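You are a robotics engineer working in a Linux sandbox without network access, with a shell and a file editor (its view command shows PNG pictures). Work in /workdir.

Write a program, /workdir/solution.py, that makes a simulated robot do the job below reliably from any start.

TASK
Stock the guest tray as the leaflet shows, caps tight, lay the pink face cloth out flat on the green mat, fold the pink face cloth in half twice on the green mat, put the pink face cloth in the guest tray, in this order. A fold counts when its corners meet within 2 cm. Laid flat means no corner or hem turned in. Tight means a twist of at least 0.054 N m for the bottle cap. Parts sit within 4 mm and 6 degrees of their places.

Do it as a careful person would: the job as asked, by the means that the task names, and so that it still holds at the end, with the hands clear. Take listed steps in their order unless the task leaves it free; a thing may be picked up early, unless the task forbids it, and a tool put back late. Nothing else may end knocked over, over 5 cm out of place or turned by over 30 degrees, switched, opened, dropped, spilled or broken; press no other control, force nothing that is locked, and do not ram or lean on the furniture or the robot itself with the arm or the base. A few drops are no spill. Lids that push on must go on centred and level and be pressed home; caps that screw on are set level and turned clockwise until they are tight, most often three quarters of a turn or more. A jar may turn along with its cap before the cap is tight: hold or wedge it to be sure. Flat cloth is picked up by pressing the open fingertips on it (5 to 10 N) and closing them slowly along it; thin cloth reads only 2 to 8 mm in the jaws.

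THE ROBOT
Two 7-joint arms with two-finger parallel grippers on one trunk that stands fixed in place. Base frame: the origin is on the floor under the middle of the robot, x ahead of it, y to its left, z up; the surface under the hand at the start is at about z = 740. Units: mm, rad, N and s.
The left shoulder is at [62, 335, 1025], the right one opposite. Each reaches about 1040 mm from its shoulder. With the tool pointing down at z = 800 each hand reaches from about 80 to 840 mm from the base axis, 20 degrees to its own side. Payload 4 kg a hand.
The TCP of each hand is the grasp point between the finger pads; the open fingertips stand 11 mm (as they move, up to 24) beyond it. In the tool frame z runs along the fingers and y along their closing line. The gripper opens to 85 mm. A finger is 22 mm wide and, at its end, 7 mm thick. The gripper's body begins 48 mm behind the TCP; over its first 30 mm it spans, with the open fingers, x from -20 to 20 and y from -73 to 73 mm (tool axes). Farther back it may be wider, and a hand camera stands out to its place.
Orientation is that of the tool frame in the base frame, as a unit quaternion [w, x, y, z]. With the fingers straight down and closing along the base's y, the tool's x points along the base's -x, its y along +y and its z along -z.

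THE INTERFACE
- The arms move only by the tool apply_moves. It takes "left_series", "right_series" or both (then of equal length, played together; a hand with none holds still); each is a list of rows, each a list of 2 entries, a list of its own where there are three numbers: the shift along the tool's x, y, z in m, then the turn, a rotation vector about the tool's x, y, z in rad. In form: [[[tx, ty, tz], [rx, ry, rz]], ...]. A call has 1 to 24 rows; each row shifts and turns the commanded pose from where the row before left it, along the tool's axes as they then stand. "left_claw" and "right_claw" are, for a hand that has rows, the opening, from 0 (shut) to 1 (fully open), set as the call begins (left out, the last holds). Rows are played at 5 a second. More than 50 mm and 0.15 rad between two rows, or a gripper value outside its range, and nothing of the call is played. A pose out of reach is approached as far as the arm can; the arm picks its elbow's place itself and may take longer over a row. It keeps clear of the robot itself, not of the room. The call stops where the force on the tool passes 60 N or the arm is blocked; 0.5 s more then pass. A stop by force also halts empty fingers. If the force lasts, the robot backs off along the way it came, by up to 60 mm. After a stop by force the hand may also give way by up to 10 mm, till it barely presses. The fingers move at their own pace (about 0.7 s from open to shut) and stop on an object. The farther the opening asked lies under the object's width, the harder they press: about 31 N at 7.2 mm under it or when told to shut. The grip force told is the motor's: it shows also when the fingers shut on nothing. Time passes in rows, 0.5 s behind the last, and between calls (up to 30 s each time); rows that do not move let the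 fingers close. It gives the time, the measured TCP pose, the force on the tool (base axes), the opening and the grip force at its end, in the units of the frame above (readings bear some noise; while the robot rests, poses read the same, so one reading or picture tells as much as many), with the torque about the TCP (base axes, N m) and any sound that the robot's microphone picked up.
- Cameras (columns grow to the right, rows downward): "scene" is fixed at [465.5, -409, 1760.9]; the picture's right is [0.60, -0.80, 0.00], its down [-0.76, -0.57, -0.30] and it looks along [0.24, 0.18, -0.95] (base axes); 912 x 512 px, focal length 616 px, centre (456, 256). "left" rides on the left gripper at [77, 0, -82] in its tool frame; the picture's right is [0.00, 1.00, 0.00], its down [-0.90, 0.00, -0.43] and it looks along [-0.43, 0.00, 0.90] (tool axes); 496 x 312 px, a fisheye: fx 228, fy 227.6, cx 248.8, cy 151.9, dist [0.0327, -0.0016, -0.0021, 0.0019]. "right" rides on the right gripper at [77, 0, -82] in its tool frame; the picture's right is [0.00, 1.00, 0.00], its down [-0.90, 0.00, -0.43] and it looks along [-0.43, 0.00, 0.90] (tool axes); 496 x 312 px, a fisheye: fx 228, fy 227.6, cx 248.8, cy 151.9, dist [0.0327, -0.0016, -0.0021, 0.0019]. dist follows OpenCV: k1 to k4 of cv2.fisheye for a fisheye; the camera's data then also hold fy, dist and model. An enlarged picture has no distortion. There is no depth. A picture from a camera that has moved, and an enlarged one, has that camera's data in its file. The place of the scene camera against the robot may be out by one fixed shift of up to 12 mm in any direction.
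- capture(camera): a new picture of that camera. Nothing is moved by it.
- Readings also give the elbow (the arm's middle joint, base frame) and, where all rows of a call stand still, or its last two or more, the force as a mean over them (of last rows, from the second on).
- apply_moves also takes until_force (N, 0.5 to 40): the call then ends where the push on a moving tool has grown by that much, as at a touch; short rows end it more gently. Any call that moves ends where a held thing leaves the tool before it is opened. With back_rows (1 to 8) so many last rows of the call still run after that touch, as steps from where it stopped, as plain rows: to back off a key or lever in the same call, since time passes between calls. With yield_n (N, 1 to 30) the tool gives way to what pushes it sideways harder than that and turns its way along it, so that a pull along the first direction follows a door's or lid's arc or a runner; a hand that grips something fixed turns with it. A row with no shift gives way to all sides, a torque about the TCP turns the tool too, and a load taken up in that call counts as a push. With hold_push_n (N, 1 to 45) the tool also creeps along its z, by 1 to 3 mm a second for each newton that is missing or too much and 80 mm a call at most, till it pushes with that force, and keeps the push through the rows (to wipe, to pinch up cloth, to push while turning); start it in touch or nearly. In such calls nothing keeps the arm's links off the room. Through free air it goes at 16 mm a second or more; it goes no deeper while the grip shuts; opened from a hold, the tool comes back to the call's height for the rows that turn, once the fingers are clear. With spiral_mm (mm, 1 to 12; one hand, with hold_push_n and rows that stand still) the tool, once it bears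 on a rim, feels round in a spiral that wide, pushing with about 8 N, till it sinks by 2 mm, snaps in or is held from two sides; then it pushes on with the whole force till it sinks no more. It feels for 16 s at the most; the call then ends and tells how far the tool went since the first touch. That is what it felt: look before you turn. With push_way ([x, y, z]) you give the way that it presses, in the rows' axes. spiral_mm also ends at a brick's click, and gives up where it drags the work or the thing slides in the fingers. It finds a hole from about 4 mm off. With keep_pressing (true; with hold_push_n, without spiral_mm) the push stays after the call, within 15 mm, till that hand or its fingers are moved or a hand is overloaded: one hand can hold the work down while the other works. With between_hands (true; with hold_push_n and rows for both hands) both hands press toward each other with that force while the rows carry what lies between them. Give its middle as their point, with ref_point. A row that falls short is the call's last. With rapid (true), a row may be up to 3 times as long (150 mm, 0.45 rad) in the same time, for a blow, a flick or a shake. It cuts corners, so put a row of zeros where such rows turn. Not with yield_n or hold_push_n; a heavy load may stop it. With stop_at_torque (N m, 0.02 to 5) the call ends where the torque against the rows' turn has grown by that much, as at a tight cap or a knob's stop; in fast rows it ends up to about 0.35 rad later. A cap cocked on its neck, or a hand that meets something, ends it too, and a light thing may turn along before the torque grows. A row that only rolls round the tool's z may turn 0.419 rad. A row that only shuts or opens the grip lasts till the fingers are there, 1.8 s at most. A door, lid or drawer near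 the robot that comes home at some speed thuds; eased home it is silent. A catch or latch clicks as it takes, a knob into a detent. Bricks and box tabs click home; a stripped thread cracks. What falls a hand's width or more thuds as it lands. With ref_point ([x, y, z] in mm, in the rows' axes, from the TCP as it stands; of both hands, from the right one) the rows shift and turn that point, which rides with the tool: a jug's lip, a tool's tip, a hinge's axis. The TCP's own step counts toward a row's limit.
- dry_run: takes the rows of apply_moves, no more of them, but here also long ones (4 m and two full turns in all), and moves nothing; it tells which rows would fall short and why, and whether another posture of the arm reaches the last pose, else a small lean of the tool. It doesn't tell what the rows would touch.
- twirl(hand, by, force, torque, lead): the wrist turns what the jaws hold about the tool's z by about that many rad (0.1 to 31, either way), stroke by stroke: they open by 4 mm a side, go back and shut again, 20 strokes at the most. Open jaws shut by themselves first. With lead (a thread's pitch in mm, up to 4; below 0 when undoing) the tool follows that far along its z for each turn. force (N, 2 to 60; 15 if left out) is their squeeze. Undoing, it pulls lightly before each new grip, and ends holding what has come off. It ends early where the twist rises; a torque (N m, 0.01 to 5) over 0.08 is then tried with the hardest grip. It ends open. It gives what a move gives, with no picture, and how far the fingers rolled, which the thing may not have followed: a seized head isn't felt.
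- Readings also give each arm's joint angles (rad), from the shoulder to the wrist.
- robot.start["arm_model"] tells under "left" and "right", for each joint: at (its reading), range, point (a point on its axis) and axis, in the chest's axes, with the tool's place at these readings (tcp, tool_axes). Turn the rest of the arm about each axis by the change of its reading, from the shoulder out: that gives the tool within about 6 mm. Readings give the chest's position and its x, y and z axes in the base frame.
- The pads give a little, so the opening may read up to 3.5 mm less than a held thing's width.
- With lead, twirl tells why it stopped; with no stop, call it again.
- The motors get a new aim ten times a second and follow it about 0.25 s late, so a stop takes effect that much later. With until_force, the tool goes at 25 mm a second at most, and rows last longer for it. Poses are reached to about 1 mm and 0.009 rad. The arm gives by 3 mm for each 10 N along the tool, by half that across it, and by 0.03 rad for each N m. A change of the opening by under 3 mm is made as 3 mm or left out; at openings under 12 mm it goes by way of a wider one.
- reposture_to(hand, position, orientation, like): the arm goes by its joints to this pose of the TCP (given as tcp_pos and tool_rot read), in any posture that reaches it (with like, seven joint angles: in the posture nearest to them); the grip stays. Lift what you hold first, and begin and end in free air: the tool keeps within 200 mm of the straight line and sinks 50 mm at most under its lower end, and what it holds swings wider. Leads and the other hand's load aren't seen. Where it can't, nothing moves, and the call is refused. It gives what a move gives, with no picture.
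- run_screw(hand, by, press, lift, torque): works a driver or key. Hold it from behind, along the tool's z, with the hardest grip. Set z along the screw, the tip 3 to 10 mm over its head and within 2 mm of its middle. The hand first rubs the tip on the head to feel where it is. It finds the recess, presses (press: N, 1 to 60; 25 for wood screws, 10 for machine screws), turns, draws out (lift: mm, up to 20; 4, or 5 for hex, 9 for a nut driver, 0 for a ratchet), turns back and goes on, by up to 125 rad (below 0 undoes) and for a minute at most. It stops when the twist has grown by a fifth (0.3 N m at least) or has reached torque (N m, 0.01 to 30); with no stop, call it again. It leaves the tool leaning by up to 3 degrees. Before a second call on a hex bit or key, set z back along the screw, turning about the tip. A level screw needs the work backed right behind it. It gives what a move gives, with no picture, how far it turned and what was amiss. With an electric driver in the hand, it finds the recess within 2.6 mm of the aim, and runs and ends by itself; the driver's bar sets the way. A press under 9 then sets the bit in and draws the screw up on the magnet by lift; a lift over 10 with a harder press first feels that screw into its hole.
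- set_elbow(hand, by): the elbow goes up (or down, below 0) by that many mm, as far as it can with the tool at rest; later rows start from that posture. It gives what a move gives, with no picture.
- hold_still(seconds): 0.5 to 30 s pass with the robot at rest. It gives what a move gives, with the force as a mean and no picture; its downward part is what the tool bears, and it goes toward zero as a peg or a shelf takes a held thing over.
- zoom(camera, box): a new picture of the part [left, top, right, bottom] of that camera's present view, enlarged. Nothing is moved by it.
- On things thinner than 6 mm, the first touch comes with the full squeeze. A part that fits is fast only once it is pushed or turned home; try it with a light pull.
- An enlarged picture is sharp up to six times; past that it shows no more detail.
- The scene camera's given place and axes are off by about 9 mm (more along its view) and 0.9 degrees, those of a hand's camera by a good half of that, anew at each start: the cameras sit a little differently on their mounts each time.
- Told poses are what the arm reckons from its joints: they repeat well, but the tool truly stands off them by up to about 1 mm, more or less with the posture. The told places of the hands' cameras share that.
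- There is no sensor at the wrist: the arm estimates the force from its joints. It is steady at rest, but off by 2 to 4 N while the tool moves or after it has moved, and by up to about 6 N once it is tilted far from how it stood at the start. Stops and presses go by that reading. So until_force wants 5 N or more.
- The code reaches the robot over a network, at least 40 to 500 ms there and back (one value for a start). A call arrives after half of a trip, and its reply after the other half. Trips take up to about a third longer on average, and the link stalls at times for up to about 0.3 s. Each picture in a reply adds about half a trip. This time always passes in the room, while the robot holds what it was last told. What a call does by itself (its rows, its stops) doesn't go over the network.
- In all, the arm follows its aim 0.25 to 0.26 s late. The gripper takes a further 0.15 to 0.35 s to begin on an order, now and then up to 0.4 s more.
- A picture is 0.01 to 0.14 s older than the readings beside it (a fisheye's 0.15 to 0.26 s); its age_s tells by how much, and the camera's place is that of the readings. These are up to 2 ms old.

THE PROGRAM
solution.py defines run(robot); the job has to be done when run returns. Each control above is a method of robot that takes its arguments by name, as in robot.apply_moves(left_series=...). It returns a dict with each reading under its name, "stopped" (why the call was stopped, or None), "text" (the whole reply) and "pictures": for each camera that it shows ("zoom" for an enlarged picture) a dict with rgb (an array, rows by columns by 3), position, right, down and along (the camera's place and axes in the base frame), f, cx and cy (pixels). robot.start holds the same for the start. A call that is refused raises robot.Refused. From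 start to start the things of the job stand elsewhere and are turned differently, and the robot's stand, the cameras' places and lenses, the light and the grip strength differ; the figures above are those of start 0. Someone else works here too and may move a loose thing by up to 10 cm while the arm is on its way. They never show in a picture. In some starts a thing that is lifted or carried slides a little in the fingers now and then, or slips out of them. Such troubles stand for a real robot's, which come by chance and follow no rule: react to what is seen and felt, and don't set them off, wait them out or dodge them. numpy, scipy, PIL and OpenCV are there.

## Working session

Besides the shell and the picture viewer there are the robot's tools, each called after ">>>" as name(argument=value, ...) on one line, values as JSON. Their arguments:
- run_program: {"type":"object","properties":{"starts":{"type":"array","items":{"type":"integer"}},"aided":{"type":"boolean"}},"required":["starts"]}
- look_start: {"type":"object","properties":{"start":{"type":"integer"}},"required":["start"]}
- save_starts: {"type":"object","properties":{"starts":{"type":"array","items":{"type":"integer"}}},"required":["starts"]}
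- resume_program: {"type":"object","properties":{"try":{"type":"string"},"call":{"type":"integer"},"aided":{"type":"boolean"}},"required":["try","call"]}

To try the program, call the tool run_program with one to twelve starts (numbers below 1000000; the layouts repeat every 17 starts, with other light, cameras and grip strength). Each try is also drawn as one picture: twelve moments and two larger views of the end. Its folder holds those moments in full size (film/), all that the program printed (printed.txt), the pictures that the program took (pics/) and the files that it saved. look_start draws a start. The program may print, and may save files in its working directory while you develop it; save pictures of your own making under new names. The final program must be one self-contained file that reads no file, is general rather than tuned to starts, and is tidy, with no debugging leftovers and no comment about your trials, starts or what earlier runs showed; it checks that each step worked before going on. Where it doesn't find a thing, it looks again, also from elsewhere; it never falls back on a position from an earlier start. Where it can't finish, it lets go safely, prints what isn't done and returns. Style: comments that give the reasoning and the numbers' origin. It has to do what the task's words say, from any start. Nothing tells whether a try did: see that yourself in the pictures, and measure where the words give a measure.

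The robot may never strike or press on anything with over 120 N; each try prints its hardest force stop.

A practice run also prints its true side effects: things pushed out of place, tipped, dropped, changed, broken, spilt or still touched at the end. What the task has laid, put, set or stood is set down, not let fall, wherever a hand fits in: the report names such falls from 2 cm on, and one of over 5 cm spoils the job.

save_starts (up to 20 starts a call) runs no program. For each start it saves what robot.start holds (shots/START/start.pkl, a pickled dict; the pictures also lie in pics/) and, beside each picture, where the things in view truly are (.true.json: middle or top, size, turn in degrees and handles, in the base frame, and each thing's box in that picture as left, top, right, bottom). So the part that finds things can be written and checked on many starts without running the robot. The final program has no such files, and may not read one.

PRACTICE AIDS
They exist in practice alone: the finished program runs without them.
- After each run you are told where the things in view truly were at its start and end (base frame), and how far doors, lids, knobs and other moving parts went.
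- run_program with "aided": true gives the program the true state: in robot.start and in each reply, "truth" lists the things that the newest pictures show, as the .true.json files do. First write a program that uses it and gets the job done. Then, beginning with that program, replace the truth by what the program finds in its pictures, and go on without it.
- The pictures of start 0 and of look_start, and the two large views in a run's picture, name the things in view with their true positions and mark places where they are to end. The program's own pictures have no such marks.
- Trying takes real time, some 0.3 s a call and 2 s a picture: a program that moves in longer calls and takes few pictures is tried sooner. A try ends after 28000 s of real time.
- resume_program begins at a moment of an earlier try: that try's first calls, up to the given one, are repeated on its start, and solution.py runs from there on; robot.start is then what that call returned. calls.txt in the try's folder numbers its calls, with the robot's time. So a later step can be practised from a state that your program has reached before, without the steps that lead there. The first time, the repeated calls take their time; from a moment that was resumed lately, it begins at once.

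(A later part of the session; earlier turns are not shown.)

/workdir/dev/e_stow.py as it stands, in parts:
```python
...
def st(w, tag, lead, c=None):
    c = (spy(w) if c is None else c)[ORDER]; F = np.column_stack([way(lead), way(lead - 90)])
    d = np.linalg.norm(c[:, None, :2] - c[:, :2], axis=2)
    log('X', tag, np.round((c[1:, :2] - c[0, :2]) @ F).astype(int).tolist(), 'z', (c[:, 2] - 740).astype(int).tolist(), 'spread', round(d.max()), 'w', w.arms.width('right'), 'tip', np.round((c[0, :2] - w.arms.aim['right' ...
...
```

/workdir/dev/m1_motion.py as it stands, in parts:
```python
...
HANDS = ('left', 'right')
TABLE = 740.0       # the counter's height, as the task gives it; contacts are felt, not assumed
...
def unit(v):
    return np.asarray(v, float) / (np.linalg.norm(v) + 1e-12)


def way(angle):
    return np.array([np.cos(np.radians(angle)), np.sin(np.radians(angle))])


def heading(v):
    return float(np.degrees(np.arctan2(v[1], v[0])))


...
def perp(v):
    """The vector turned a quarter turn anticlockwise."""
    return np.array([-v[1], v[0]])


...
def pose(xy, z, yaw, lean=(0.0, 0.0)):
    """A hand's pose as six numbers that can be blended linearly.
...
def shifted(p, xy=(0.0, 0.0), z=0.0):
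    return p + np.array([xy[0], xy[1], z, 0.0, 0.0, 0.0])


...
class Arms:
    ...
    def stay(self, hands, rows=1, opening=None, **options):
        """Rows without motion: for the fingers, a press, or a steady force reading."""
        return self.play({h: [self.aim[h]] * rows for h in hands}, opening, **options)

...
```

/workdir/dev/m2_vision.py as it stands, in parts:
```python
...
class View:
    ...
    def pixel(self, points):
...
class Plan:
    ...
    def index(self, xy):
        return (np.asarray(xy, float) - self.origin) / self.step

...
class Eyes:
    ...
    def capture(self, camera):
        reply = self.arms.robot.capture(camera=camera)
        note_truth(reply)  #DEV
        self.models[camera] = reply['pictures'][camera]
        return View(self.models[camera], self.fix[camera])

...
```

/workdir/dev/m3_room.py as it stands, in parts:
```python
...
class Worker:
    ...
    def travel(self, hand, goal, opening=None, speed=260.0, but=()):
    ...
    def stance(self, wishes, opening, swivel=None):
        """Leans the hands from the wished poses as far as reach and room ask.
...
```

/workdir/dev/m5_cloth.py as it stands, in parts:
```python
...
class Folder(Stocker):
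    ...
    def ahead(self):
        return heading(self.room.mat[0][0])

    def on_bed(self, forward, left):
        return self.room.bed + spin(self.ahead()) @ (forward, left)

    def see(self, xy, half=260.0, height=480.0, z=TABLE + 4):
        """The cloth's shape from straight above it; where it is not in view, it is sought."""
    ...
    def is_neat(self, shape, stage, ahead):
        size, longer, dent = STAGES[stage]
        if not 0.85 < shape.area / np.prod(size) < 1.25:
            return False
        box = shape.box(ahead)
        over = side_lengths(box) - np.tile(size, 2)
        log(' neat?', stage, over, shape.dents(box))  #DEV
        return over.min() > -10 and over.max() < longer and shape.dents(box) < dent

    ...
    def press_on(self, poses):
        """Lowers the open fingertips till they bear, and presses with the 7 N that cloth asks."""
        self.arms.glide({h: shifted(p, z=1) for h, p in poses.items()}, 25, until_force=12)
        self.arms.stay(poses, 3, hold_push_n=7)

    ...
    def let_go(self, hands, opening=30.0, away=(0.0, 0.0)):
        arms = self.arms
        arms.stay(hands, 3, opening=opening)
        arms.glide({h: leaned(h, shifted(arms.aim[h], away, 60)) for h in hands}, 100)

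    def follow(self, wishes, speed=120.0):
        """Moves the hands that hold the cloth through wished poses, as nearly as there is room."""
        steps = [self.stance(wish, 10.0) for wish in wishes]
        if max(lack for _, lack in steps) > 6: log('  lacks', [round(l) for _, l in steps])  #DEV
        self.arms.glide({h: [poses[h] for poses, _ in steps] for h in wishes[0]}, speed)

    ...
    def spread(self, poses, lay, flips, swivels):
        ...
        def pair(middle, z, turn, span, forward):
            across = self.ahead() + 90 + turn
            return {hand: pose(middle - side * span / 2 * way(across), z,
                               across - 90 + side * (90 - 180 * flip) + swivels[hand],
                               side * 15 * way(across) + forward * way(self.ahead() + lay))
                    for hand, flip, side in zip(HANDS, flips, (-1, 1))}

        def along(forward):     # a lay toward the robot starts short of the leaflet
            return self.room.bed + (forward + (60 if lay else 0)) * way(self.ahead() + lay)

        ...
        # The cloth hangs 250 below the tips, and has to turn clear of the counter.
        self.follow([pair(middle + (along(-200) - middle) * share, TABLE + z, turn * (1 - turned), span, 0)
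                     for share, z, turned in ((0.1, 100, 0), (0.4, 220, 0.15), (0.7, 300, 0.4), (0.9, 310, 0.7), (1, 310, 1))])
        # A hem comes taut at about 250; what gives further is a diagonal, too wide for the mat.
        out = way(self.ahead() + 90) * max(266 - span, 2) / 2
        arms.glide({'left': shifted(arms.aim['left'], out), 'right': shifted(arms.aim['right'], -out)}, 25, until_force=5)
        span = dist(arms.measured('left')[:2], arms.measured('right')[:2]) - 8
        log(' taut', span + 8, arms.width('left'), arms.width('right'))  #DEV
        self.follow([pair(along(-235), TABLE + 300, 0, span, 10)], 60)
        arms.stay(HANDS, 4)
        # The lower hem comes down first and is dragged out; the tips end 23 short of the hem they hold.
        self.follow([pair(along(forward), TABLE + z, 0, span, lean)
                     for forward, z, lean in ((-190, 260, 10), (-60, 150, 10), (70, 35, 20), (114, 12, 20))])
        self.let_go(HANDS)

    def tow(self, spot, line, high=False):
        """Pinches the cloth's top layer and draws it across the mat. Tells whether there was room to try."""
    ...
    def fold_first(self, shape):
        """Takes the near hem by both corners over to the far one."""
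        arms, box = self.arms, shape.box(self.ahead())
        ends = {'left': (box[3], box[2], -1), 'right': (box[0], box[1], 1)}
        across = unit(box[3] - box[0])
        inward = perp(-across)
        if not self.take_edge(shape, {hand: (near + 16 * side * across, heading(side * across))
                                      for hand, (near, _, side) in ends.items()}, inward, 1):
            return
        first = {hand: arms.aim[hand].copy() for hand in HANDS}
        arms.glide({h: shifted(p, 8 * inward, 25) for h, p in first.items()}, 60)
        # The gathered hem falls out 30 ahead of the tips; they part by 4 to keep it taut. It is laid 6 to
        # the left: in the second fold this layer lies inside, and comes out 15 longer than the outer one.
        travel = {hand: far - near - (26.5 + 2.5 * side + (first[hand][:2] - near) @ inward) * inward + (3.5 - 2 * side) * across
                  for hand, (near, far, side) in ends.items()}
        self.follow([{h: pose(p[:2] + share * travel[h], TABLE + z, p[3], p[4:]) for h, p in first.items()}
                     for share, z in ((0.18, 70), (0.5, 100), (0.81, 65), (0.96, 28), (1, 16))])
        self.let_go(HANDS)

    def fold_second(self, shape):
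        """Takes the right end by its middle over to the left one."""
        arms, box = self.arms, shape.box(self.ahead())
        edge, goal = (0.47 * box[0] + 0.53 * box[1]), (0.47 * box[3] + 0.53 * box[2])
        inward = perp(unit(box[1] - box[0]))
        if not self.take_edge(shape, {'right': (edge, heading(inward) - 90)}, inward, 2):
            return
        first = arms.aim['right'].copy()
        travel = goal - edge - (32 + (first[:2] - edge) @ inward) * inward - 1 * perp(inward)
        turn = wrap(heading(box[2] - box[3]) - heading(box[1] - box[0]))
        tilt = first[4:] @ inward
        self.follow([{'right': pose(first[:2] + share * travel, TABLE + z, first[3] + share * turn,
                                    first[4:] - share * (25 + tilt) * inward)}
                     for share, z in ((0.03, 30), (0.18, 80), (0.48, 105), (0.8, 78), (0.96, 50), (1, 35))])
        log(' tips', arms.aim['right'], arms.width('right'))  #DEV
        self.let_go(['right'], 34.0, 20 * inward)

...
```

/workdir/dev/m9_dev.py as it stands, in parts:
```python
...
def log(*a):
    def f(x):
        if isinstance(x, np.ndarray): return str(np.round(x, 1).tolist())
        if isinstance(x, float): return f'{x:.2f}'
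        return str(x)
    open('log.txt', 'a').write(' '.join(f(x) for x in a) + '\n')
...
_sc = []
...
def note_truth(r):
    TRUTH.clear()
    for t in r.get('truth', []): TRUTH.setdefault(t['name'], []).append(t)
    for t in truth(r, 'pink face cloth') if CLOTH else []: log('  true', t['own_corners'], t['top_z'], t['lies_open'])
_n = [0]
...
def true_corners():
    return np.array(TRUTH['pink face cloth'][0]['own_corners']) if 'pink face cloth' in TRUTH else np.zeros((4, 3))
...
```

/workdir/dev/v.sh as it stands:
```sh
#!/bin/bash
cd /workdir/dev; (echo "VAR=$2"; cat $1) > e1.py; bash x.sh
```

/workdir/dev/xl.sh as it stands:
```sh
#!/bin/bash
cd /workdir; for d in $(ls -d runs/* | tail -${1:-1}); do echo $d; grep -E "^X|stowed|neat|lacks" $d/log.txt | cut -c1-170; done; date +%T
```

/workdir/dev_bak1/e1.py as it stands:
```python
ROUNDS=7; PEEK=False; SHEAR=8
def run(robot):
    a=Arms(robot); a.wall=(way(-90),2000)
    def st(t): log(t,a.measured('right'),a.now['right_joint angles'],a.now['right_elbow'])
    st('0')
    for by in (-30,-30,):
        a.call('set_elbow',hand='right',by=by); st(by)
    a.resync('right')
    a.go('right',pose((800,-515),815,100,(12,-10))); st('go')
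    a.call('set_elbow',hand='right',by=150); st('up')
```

View /tmp/a.png

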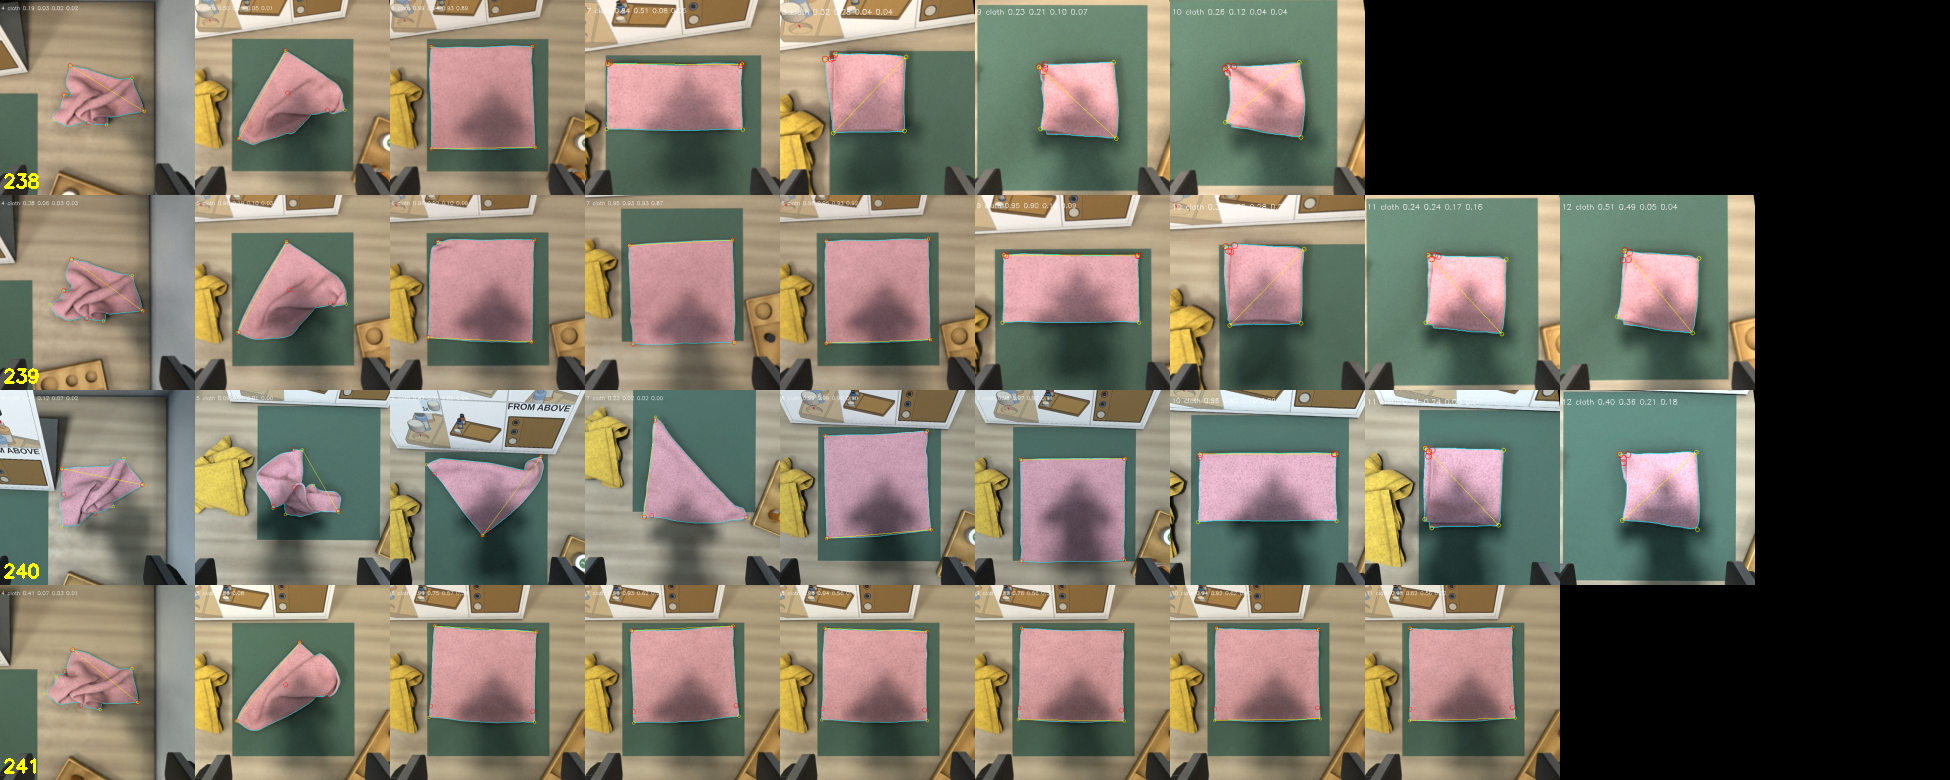

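View /workdir/runs/044_start241/film.png

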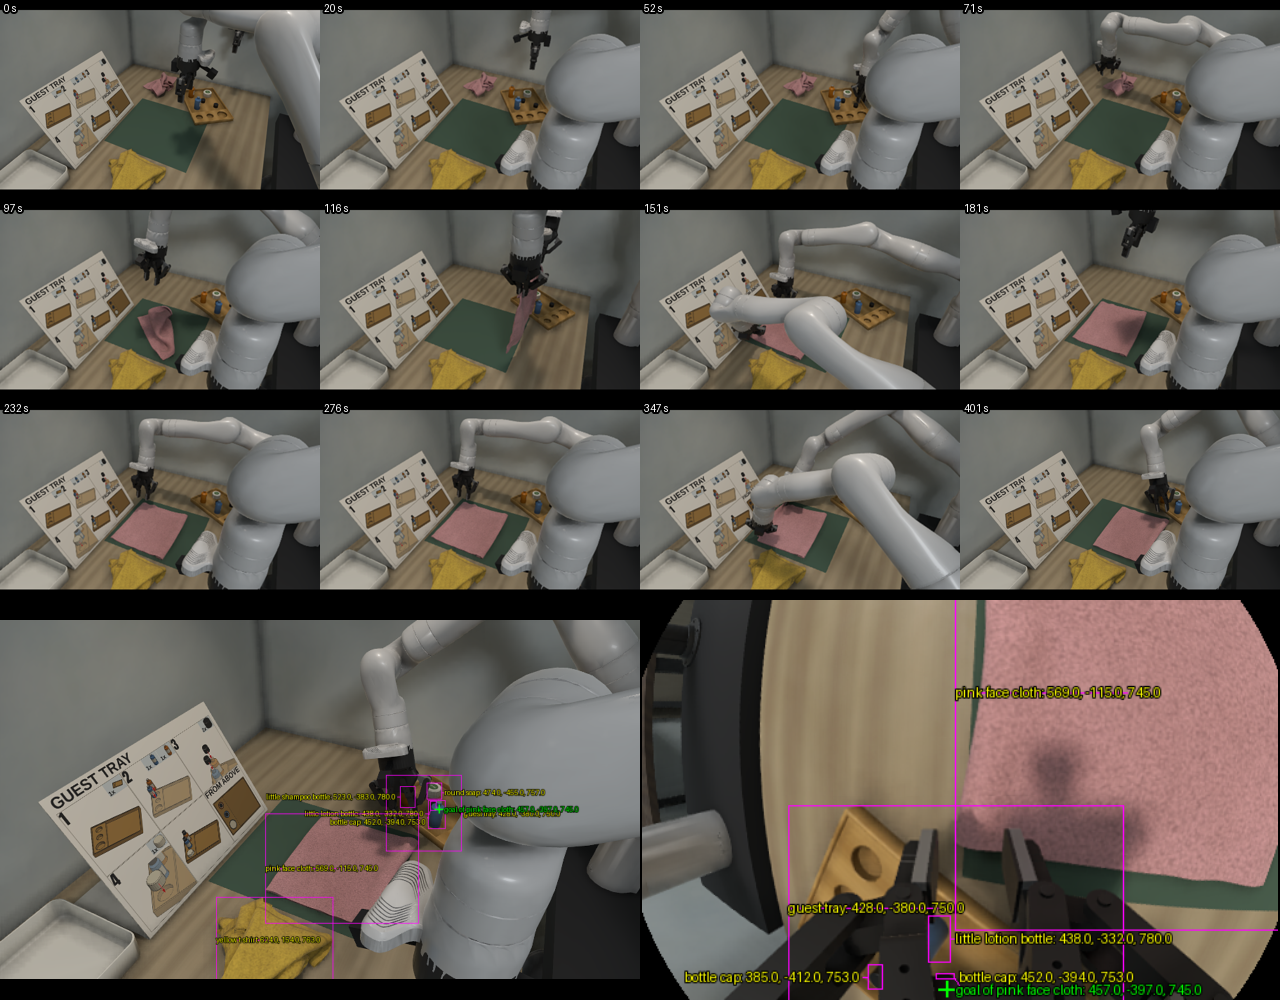

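```bash
cd /workdir; grep "^C " runs/044_start241/log.txt | cut -c1-150; awk -F'[/\\]]' '$2>165 && $2<205' runs/044_start241/trace.txt | cut -c1-140
```

```text
C 67.80 [722.0, -398.0, 743.0] [[8.0, -151.0, 0.0], [149.0, 21.0, 1.0], [91.0, 42.0, 3.0]] spread 222.41
C 93.90 [652.0, -95.0, 743.0] [[114.0, -37.0, 0.0], [-97.0, 133.0, 1.0], [-29.0, -112.0, 15.0]] spread 270.96
C 137.80 [595.0, 39.0, 743.0] [[-14.0, -273.0, 0.0], [198.0, -283.0, 0.0], [215.0, -12.0, 2.0]] spread 347.22
C 181.80 [580.0, 18.0, 743.0] [[16.0, -274.0, 0.0], [229.0, -265.0, 0.0], [217.0, 5.0, 1.0]] spread 350.24
C 226.50 [588.0, 35.0, 743.0] [[-4.0, -274.0, 0.0], [207.0, -278.0, 1.0], [215.0, -8.0, 1.0]] spread 346.60
C 270.30 [584.0, -244.0, 743.0] [[6.0, 274.0, 1.0], [212.0, -4.0, 1.0], [220.0, 266.0, 1.0]] spread 346.01
C 315.50 [587.0, 28.0, 743.0] [[3.0, -275.0, 0.0], [217.0, -5.0, 0.0], [212.0, -276.0, 1.0]] spread 348.02
C 359.00 [591.0, -247.0, 743.0] [[-5.0, 274.0, 1.0], [215.0, 3.0, 1.0], [212.0, 273.0, 2.0]] spread 349.06
[354/169.8] apply l [772.1, -4.2, 753.0, -65.9, 20.1, -14.9] F [0.1, -1.5, -0.5] Tz 0.08 w 4.0 37.1 E [395, 155, 1209]  
[354/169.8] apply r [775.1, -220.5, 754.1, 90.3, 20.2, 15.3] F [-4.2, 1.7, -0.4] Tz -0.11 w 4.0 36.5 E [418, -388, 1238]  
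[360/171.7] apply l [772.0, -4.2, 753.1, -65.8, 20.1, -14.8] F [-1.4, -0.8, -1.5] Tz 0.09 w 30.0 0.0 E [395, 155, 1210]  
[360/171.7] apply r [775.1, -220.8, 754.5, 90.3, 20.2, 15.3] F [-3.5, 0.7, -0.3] Tz -0.09 w 30.0 0.0 E [418, -389, 1238]  
[365/173.4] apply l [771.9, -4.8, 813.8, -65.8, 20.2, -15.0] F [-0.9, 0.7, -1.4] Tz -0.02 w 30.0 0.1 E [379, 156, 1238]  
[365/173.4] apply r [775.6, -220.8, 814.3, 90.3, 20.2, 15.3] F [-2.3, 0.2, -1.0] Tz -0.18 w 30.0 0.0 E [398, -387, 1268]  
[369/177.2] apply l [330.7, 290.9, 970.0, -8.6, 0.2, -0.2] F [0.1, -0.4, -0.6] Tz -0.19 w 30.0 0.0 E [54, 347, 1445]  
[373/180.9] apply r [610.8, -113.7, 1100.6, 0.2, 14.3, -0.1] F [-0.5, 1.0, 0.1] Tz -0.15 w 85.1 0.0 E [243, -241, 1393]  
[375/181.8] apply r [610.9, -113.9, 1100.5, 0.3, 14.2, 0.0] F [-0.5, 1.0, 0.4] Tz -0.15 w 85.1 0.2 E [243, -242, 1393]  
[381/187.1] apply r [797.8, -222.8, 794.3, 77.9, 4.5, 19.7] F [-2.2, 1.7, 0.0] Tz -0.04 w 40.1 0.1 E [461, -362, 1148]  
[384/191.2] apply l [784.5, -2.5, 794.3, -80.8, 4.8, -29.0] F [1.0, 0.5, -0.9] Tz -0.07 w 40.1 0.1 E [454, 227, 1130]  
[388/194.2] apply l [784.5, -2.6, 750.0, -80.8, 4.8, -29.0] F [0.8, -0.3, -0.7] Tz -0.21 w 40.1 0.0 E [458, 225, 1111] {'until_force': 12} 
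[388/194.2] apply r [797.3, -222.6, 750.0, 77.8, 4.6, 19.6] F [-2.1, -0.7, 1.1] Tz 0.05 w 40.1 0.1 E [466, -365, 1131] {'until_force': 12} 
[390/195.5] apply l [786.0, -6.6, 746.2, -80.7, 5.0, -29.2] F [0.5, 1.4, 4.4] Tz -0.06 w 40.5 0.8 E [460, 224, 1103] {'hold_push_n': 7} 
[390/195.5] apply r [798.5, -221.3, 746.0, 77.9, 4.6, 19.6] F [-2.2, -1.5, 1.2] Tz 0.05 w 40.1 0.2 E [467, -363, 1127] {'hold_push_n': 7} 
[399/197.6] apply l [786.0, -10.4, 746.8, -81.0, 4.8, -29.2] F [-1.0, 0.6, 5.8] Tz -0.12 w 4.4 37.3 E [460, 223, 1100] {'hold_push_n': 7} 
[399/197.6] apply r [798.6, -220.3, 746.1, 77.8, 4.7, 19.7] F [-4.3, -2.5, 5.7] Tz -0.09 w 3.6 36.9 E [467, -363, 1127] {'hold_push_n': 7} 
[407/199.1] apply l [785.0, -9.1, 769.3, -81.3, 5.3, -29.4] F [1.5, -0.6, -1.5] Tz -0.34 w 4.0 36.6 E [456, 224, 1121]  
[407/199.1] apply r [798.2, -219.6, 771.0, 77.9, 4.6, 19.6] F [-2.1, 0.3, -2.1] Tz -0.13 w 3.6 36.7 E [464, -361, 1139]  
[433/204.4] apply l [457.3, -12.9, 1049.6, -78.4, 0.2, -15.2] F [0.6, 0.4, -1.0] Tz 0.04 w 4.0 37.0 E [179, 218, 1413]  
[433/204.4] apply r [460.4, -218.0, 1052.2, 76.7, -0.5, 15.0] F [1.1, 1.3, -1.4] Tz 0.08 w 3.6 37.1 E [159, -359, 1433]  
```

```bash
cd /workdir; ls runs/044_start241/film/; python3 -c "
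import cv2,glob
f=sorted(glob.glob('runs/044_start241/film/*'))[5]
im=cv2.imread(f); print(im.shape); h,w=im.shape[:2]
cv2.imwrite('/tmp/a.png',cv2.resize(im[int(h*.2):int(h*.95),int(w*.3):int(w*.9)],None,fx=2.2,fy=2.2)*1.5)"; awk -F'[/\\]]' '$2>105 && $2<128' runs/044_start241/trace.txt | cut -c1-120; cat runs/044_start241/calls.txt | awk '$2>100 && $2<140' | tr '\n' ';'
```

```text
00_0s.png
01_20s.png
02_52s.png
03_71s.png
04_97s.png
05_116s.png
06_151s.png
07_181s.png
08_232s.png
09_276s.png
10_347s.png
11_401s.png
(400, 640, 3)
[169/106.0] apply l [570.2, 12.3, 745.5, -29.5, 10.5, -6.1] F [-0.9, -0.1, -0.2] Tz -0.08 w 40.1 0.0 E [297, 110, 1294] 
[169/106.0] apply r [739.4, -129.4, 742.6, 137.3, -1.9, 1.6] F [-0.2, 0.3, 2.5] Tz 0.18 w 40.1 0.0 E [466, -266, 1117] {
[172/107.3] apply l [571.5, 11.1, 742.7, -29.5, 10.4, -6.3] F [-0.3, 1.4, 5.9] Tz -0.17 w 40.1 1.0 E [299, 110, 1292] {'
[172/107.3] apply r [739.5, -129.2, 741.4, 137.3, -1.8, 1.6] F [-1.1, 0.4, 5.7] Tz 0.12 w 40.5 0.7 E [466, -266, 1115] {
[179/109.0] apply l [571.9, 9.7, 744.6, -29.5, 10.3, -6.1] F [-0.1, -0.6, 7.2] Tz -0.01 w 4.4 35.9 E [299, 109, 1292] {'
[179/109.0] apply r [740.4, -129.8, 743.0, 137.2, -1.8, 1.6] F [-1.3, 0.5, 6.9] Tz 0.13 w 4.4 37.2 E [466, -265, 1115] {
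[186/110.5] apply l [570.9, 11.6, 769.6, -29.5, 10.2, -6.0] F [-0.6, 0.3, -1.5] Tz -0.11 w 4.4 37.1 E [287, 114, 1305]  
[186/110.5] apply r [739.5, -129.8, 768.0, 137.4, -0.9, 1.8] F [-1.3, -0.4, 1.0] Tz 0.03 w 4.0 37.1 E [461, -271, 1137] 
[210/115.5] apply l [456.7, -7.7, 1049.4, -89.5, 0.2, -14.8] F [1.1, 0.2, -0.3] Tz -0.03 w 4.4 36.5 E [185, 233, 1415]  
[210/115.5] apply r [459.7, -222.4, 1050.2, 89.9, 0.0, 15.8] F [-0.6, 0.6, -0.2] Tz 0.16 w 4.4 36.8 E [163, -398, 1427] 
[219/117.2] apply l [455.7, -1.4, 1049.5, -89.3, 0.2, -15.0] F [0.9, -1.8, -0.8] Tz 0.06 w 4.4 36.8 E [183, 237, 1416] {
[219/117.2] apply r [458.9, -230.3, 1050.5, 89.9, -0.2, 15.3] F [-1.2, 3.2, -1.9] Tz 0.12 w 4.4 36.9 E [161, -399, 1427]
[227/119.2] apply l [423.1, -3.7, 1039.8, -89.9, 9.9, -15.0] F [0.9, 0.6, -1.0] Tz -0.24 w 4.0 36.6 E [125, 268, 1436]  
[227/119.2] apply r [425.4, -226.7, 1039.5, 89.8, 9.9, 14.9] F [-0.4, 0.3, -1.2] Tz 0.19 w 4.0 37.3 E [69, -347, 1445]  
[232/120.7] apply l [423.1, -3.6, 1039.8, -89.9, 10.2, -14.7] F [0.2, -0.6, 0.1] Tz -0.03 w 4.0 36.9 E [125, 268, 1436] 
[232/120.7] apply r [425.4, -226.4, 1039.5, 89.8, 9.9, 14.9] F [-0.2, 0.1, -1.3] Tz 0.19 w 4.0 36.6 E [69, -347, 1445]  
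[253/125.6] apply l [772.4, -0.2, 753.7, -89.3, 20.5, -14.7] F [-1.5, -0.1, -2.2] Tz 0.02 w 4.0 36.6 E [401, 173, 1215] 
[253/125.6] apply r [772.8, -219.9, 751.7, 90.0, 19.9, 15.5] F [-1.7, 1.2, -0.6] Tz -0.03 w 4.0 36.5 E [420, -406, 1229]
[259/127.5] apply l [772.4, -0.1, 753.9, -89.3, 20.6, -14.7] F [-0.5, -0.5, -2.2] Tz -0.01 w 30.0 0.1 E [401, 173, 1215]
[259/127.5] apply r [772.9, -220.1, 752.7, 90.0, 19.9, 15.5] F [-1.7, 1.8, 0.3] Tz -0.16 w 30.0 0.1 E [419, -406, 1230] 
54 103.1 s apply_moves;55 106.0 s apply_moves;56 107.3 s apply_moves;57 109.0 s apply_moves;58 110.5 s apply_moves;59 115.5 s apply_moves;60 117.2 s apply_moves;61 119.2 s apply_moves;62 120.7 s apply_moves;63 125.6 s apply_moves;64 127.5 s apply_moves;65 129.2 s apply_moves;66 133.2 s apply_moves;67 136.9 s apply_moves;68 137.8 s apply_moves;69 138.0 s zoom;[ WARN:0@0.042] global loadsave.cpp:1063 imwrite_ Unsupported depth image for selected encoder is fallbacked to CV_8U.
```

View /tmp/a.png

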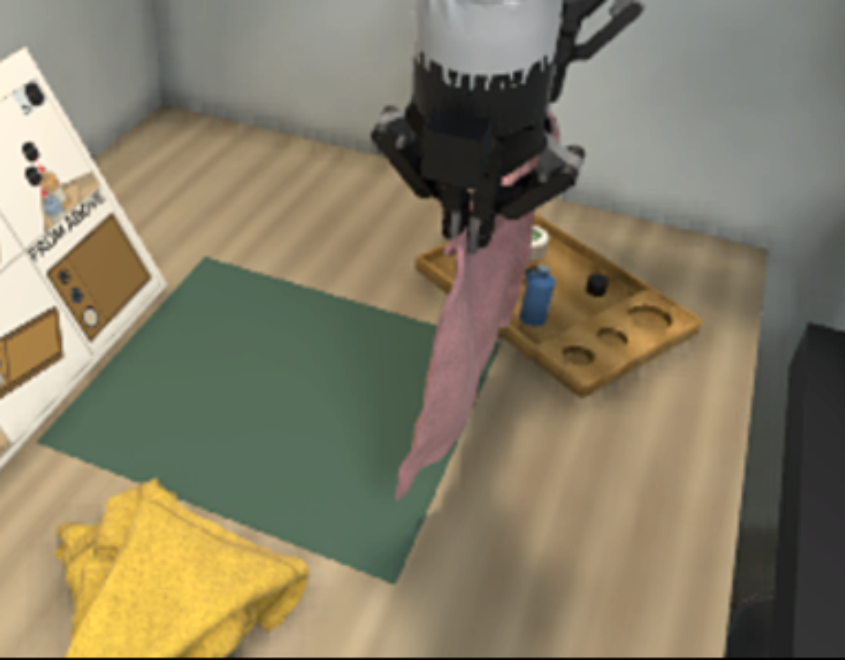

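```bash
cd /workdir; python3 - <<'E'
p='dev/m5_cloth.py'; s=open(p).read()
a=s.index("        self.follow([pair(along(-235)"); b=s.index("        self.let_go(HANDS)\n\n    def tow")
s=s[:a]+'''        self.follow([pair(along(-245), TABLE + 275, 0, span, 10)], 60)
        arms.stay(HANDS, 4)
        # The lower hem meets the mat at a shallow slope, so that it trails and is not tucked under.
        # It is then dragged out, and the tips end 23 short of the hem that they hold.
        self.follow([pair(along(forward), TABLE + z, 0, span, lean) for forward, z, lean in
                     ((-232, 257, 10), (-135, 232, 10), (-45, 150, 10), (72, 38, 20), (114, 12, 20))])
'''+s[b:]
s=s.replace("(60 if lay else 0)","(65 if lay else 0)")
s=s.replace("(26.5 + 2.5 * side + (first","(26.5 + 1.5 * side + (first").replace("(32 + (first[:2] - edge) @ inward) * inward - 1 * perp(inward)","(33.5 + (first[:2] - edge) @ inward) * inward + 3 * perp(inward)")
s=s.replace("over.min() > -10","over.min() > -14 - 5 * stage")
open(p,'w').write(s)
E
cat >> dev/e_stow.py <<'E'
def top(w, tag, goal):
    c = _sc[0]
    d = np.array((*goal, 760), float) - c['position']; z = d @ c['along']
    u = c['cx'] + c['f'] * (d @ c['right']) / z; v = c['cy'] + c['f'] * (d @ c['down']) / z; k = c['f'] * 200 / z
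    r = w.arms.robot.zoom(camera='scene', box=[int(max(0, u - k)), int(max(0, v - k * .9)), int(min(912, u + k)), int(min(512, v + k * .9))])
    note_truth(r)
    v = w.eyes.capture('left')
    im = cv2.resize(v.rgb[20:290, 90:410], None, fx=2, fy=2, interpolation=cv2.INTER_CUBIC); _n[0] += 1
    for p in (goal - 123 * way(45), goal - 98 * way(45), goal, goal + 98 * way(45)):
        cv2.circle(im, tuple(((v.pixel([*p, TABLE]) - (90, 20)) * 2).astype(int).tolist()), 4, (255, 255, 0), -1)
    cv2.putText(im, tag, (3, 20), 0, .6, (255, 255, 255), 1); cv2.imwrite(f'v{_n[0]:03d}_snap.png', im[..., ::-1])
def lay(w, shape, path, wide=50.0):
    arms, box = w.arms, shape.box(w.ahead())
    out = unit(unit(box[2] - box[3]) + unit(box[2] - box[1]))
    poses, lack = w.stance({'right': pose(box[2] - 35 * out, TABLE, heading(out), 10 * out)}, 80.0, swivel=4.0)
    w.travel('right', shifted(poses['right'], z=45), 80.0)
    w.press_on(poses)
    for width in (60, 40, 20): arms.stay(['right'], 2, opening=width, hold_push_n=7)
    arms.stay(['right'], 2, opening=0, hold_push_n=7); st(w, 'shut', 90)
    first = arms.aim['right'].copy()
    goal = w.on_bed(-60, -60)
    go = lambda xy, z: {'right': pose(xy, TABLE + z, first[3], first[4:])}
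    w.follow([go(first[:2] - f * out, z) for f, z in ((10, 45), (80, 180), (80, 230))] + [go(goal + path[0][0] * out, 225)])
    side = way(-45)
    arms.go('left', pose(goal - 230 * side, TABLE + 60, -45, 62 * side), opening=85)
    for f, z in path:
        w.follow([go(goal + f * out, z)], 100); top(w, f'{f} {z}', goal)
    w.let_go(['right'], wide, 5 * out); top(w, 'free', goal); st(w, 'free', 90, true_corners())
    arms.go('left', shifted(arms.aim['left'], z=150))
    shape = w.see(goal, 180.0, 360.0, TABLE + 12); w.is_neat(shape, 2, w.ahead()); log('X mid', shape.middle - goal)
E
bash dev/v.sh e_stow.py "('lay',((-105,175),(-60,140),(-10,100),(50,45),(75,17)))"
```

```text
built
```

>>> resume_program(try="041_start219", call=102, aided=true)

```text
start 219: the program ran to its end; ended at 254 s after 38 calls; force stops 0; side effects: none; picture: runs/045_start219/film.png
truly, at the start (base frame, mm): guest tray middle [482.0, -468.0, 750.0], turned 99.0 degrees; little shampoo bottle middle [424.0, -392.0, 780.0], turned 99.0 degrees; little lotion bottle middle [439.0, -490.0, 780.0], turned 99.0 degrees; round soap middle [511.0, -385.0, 757.0], turned 99.0 degrees; bottle cap middle [478.0, -440.0, 753.0], turned 99.0 degrees; bottle cap middle [535.0, -480.0, 753.0], turned 99.0 degrees; pink face cloth middle [772.0, -533.0, 761.0], its own corners [[790.0, -456.0, 749.0], [716.0, -523.0, 743.0], [752.0, -673.0, 743.0], [860.0, -473.0, 745.0]], 34% lying open; green mat top [640.0, -215.0, 740.0], turned -90.0 degrees; guest tray inside top [477.0, -435.0, 745.0], turned 99.0 degrees; yellow t-shirt middle [624.0, 55.0, 763.0], its own corners (two of the hem, then the upper outer ends) [[535.0, 35.0, 742.0], [605.0, -24.0, 755.0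], [679.0, -33.0, 751.0], [589.0, 156.0, 741.0]], the middle of its top edge [731.0, 22.0, 754.0], 24% lying open
truly, at the end (base frame, mm): guest tray middle [483.0, -527.0, 750.0], turned 98.0 degrees; little shampoo bottle middle [425.0, -451.0, 780.0], turned 98.0 degrees; little lotion bottle middle [439.0, -549.0, 780.0], turned 98.0 degrees; round soap middle [512.0, -444.0, 757.0], turned 98.0 degrees; bottle cap middle [479.0, -499.0, 753.0], turned 98.0 degrees; bottle cap middle [535.0, -540.0, 753.0], turned 98.0 degrees; pink face cloth middle [602.0, -278.0, 754.0], its own corners [[658.0, -205.0, 748.0], [665.0, -206.0, 756.0], [667.0, -218.0, 761.0], [656.0, -206.0, 743.0]], 25% lying open; green mat top [640.0, -215.0, 740.0], turned -90.0 degrees; guest tray inside top [478.0, -494.0, 745.0], turned 98.0 degrees; folded blue t-shirt middle [611.0, 294.0, 770.0], turned -89.0 degrees; folded blue t-shirt middle [607.0, 287.0, 750.0], turned -91.0 degrees; yellow t-shirt middle [624.0, 55.0, 763.0], its own corners (two of the hem, then the upper outer ends) [[535.0, 35.0, 742.0], [605.0, -24.0, 755.0], [679.0, -33.0, 751.0], [589.0, 156.0, 741.0]], the middle of its top edge [731.0, 22.0, 754.0], 24% lying open; guest tray leaflet middle [945.0, -148.0, 873.0], turned -83.0 degrees
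```

```bash
cd /workdir; bash dev/xl.sh 1; python3 - <<'P'
import glob,cv2,numpy as np
d=sorted(glob.glob('runs/*'))[-1]
ims=[cv2.resize(cv2.imread(f),(480,400)) for f in sorted(glob.glob(d+'/v*.png'))]
ims+=[ims[0]*0]*(-len(ims)%4)
cv2.imwrite('/tmp/a.png',np.vstack([np.hstack(ims[i:i+4]) for i in range(0,len(ims),4)]))
P
```

```text
runs/045_start219
X var ('lay', ((-105, 175), (-60, 140), (-10, 100), (50, 45), (75, 17)))
X before [[8, -7], [8, -1], [-2, -1]] z [4, 10, 18, 28] spread 12 w 85.10 tip [82, 115]
X shut [[2, 2], [2, 4], [-3, -4]] z [3, 9, 18, 21] spread 9 w 8.90 tip [7, 6]
X free [[1, 2], [0, 9], [-12, 11]] z [3, 8, 16, 21] spread 16 w 50.50 tip [7, 4]
 neat? 2 [4.1, -4.4, -0.2, -0.9] 7.48
X mid [1.8, -6.6]
10:54:19
```

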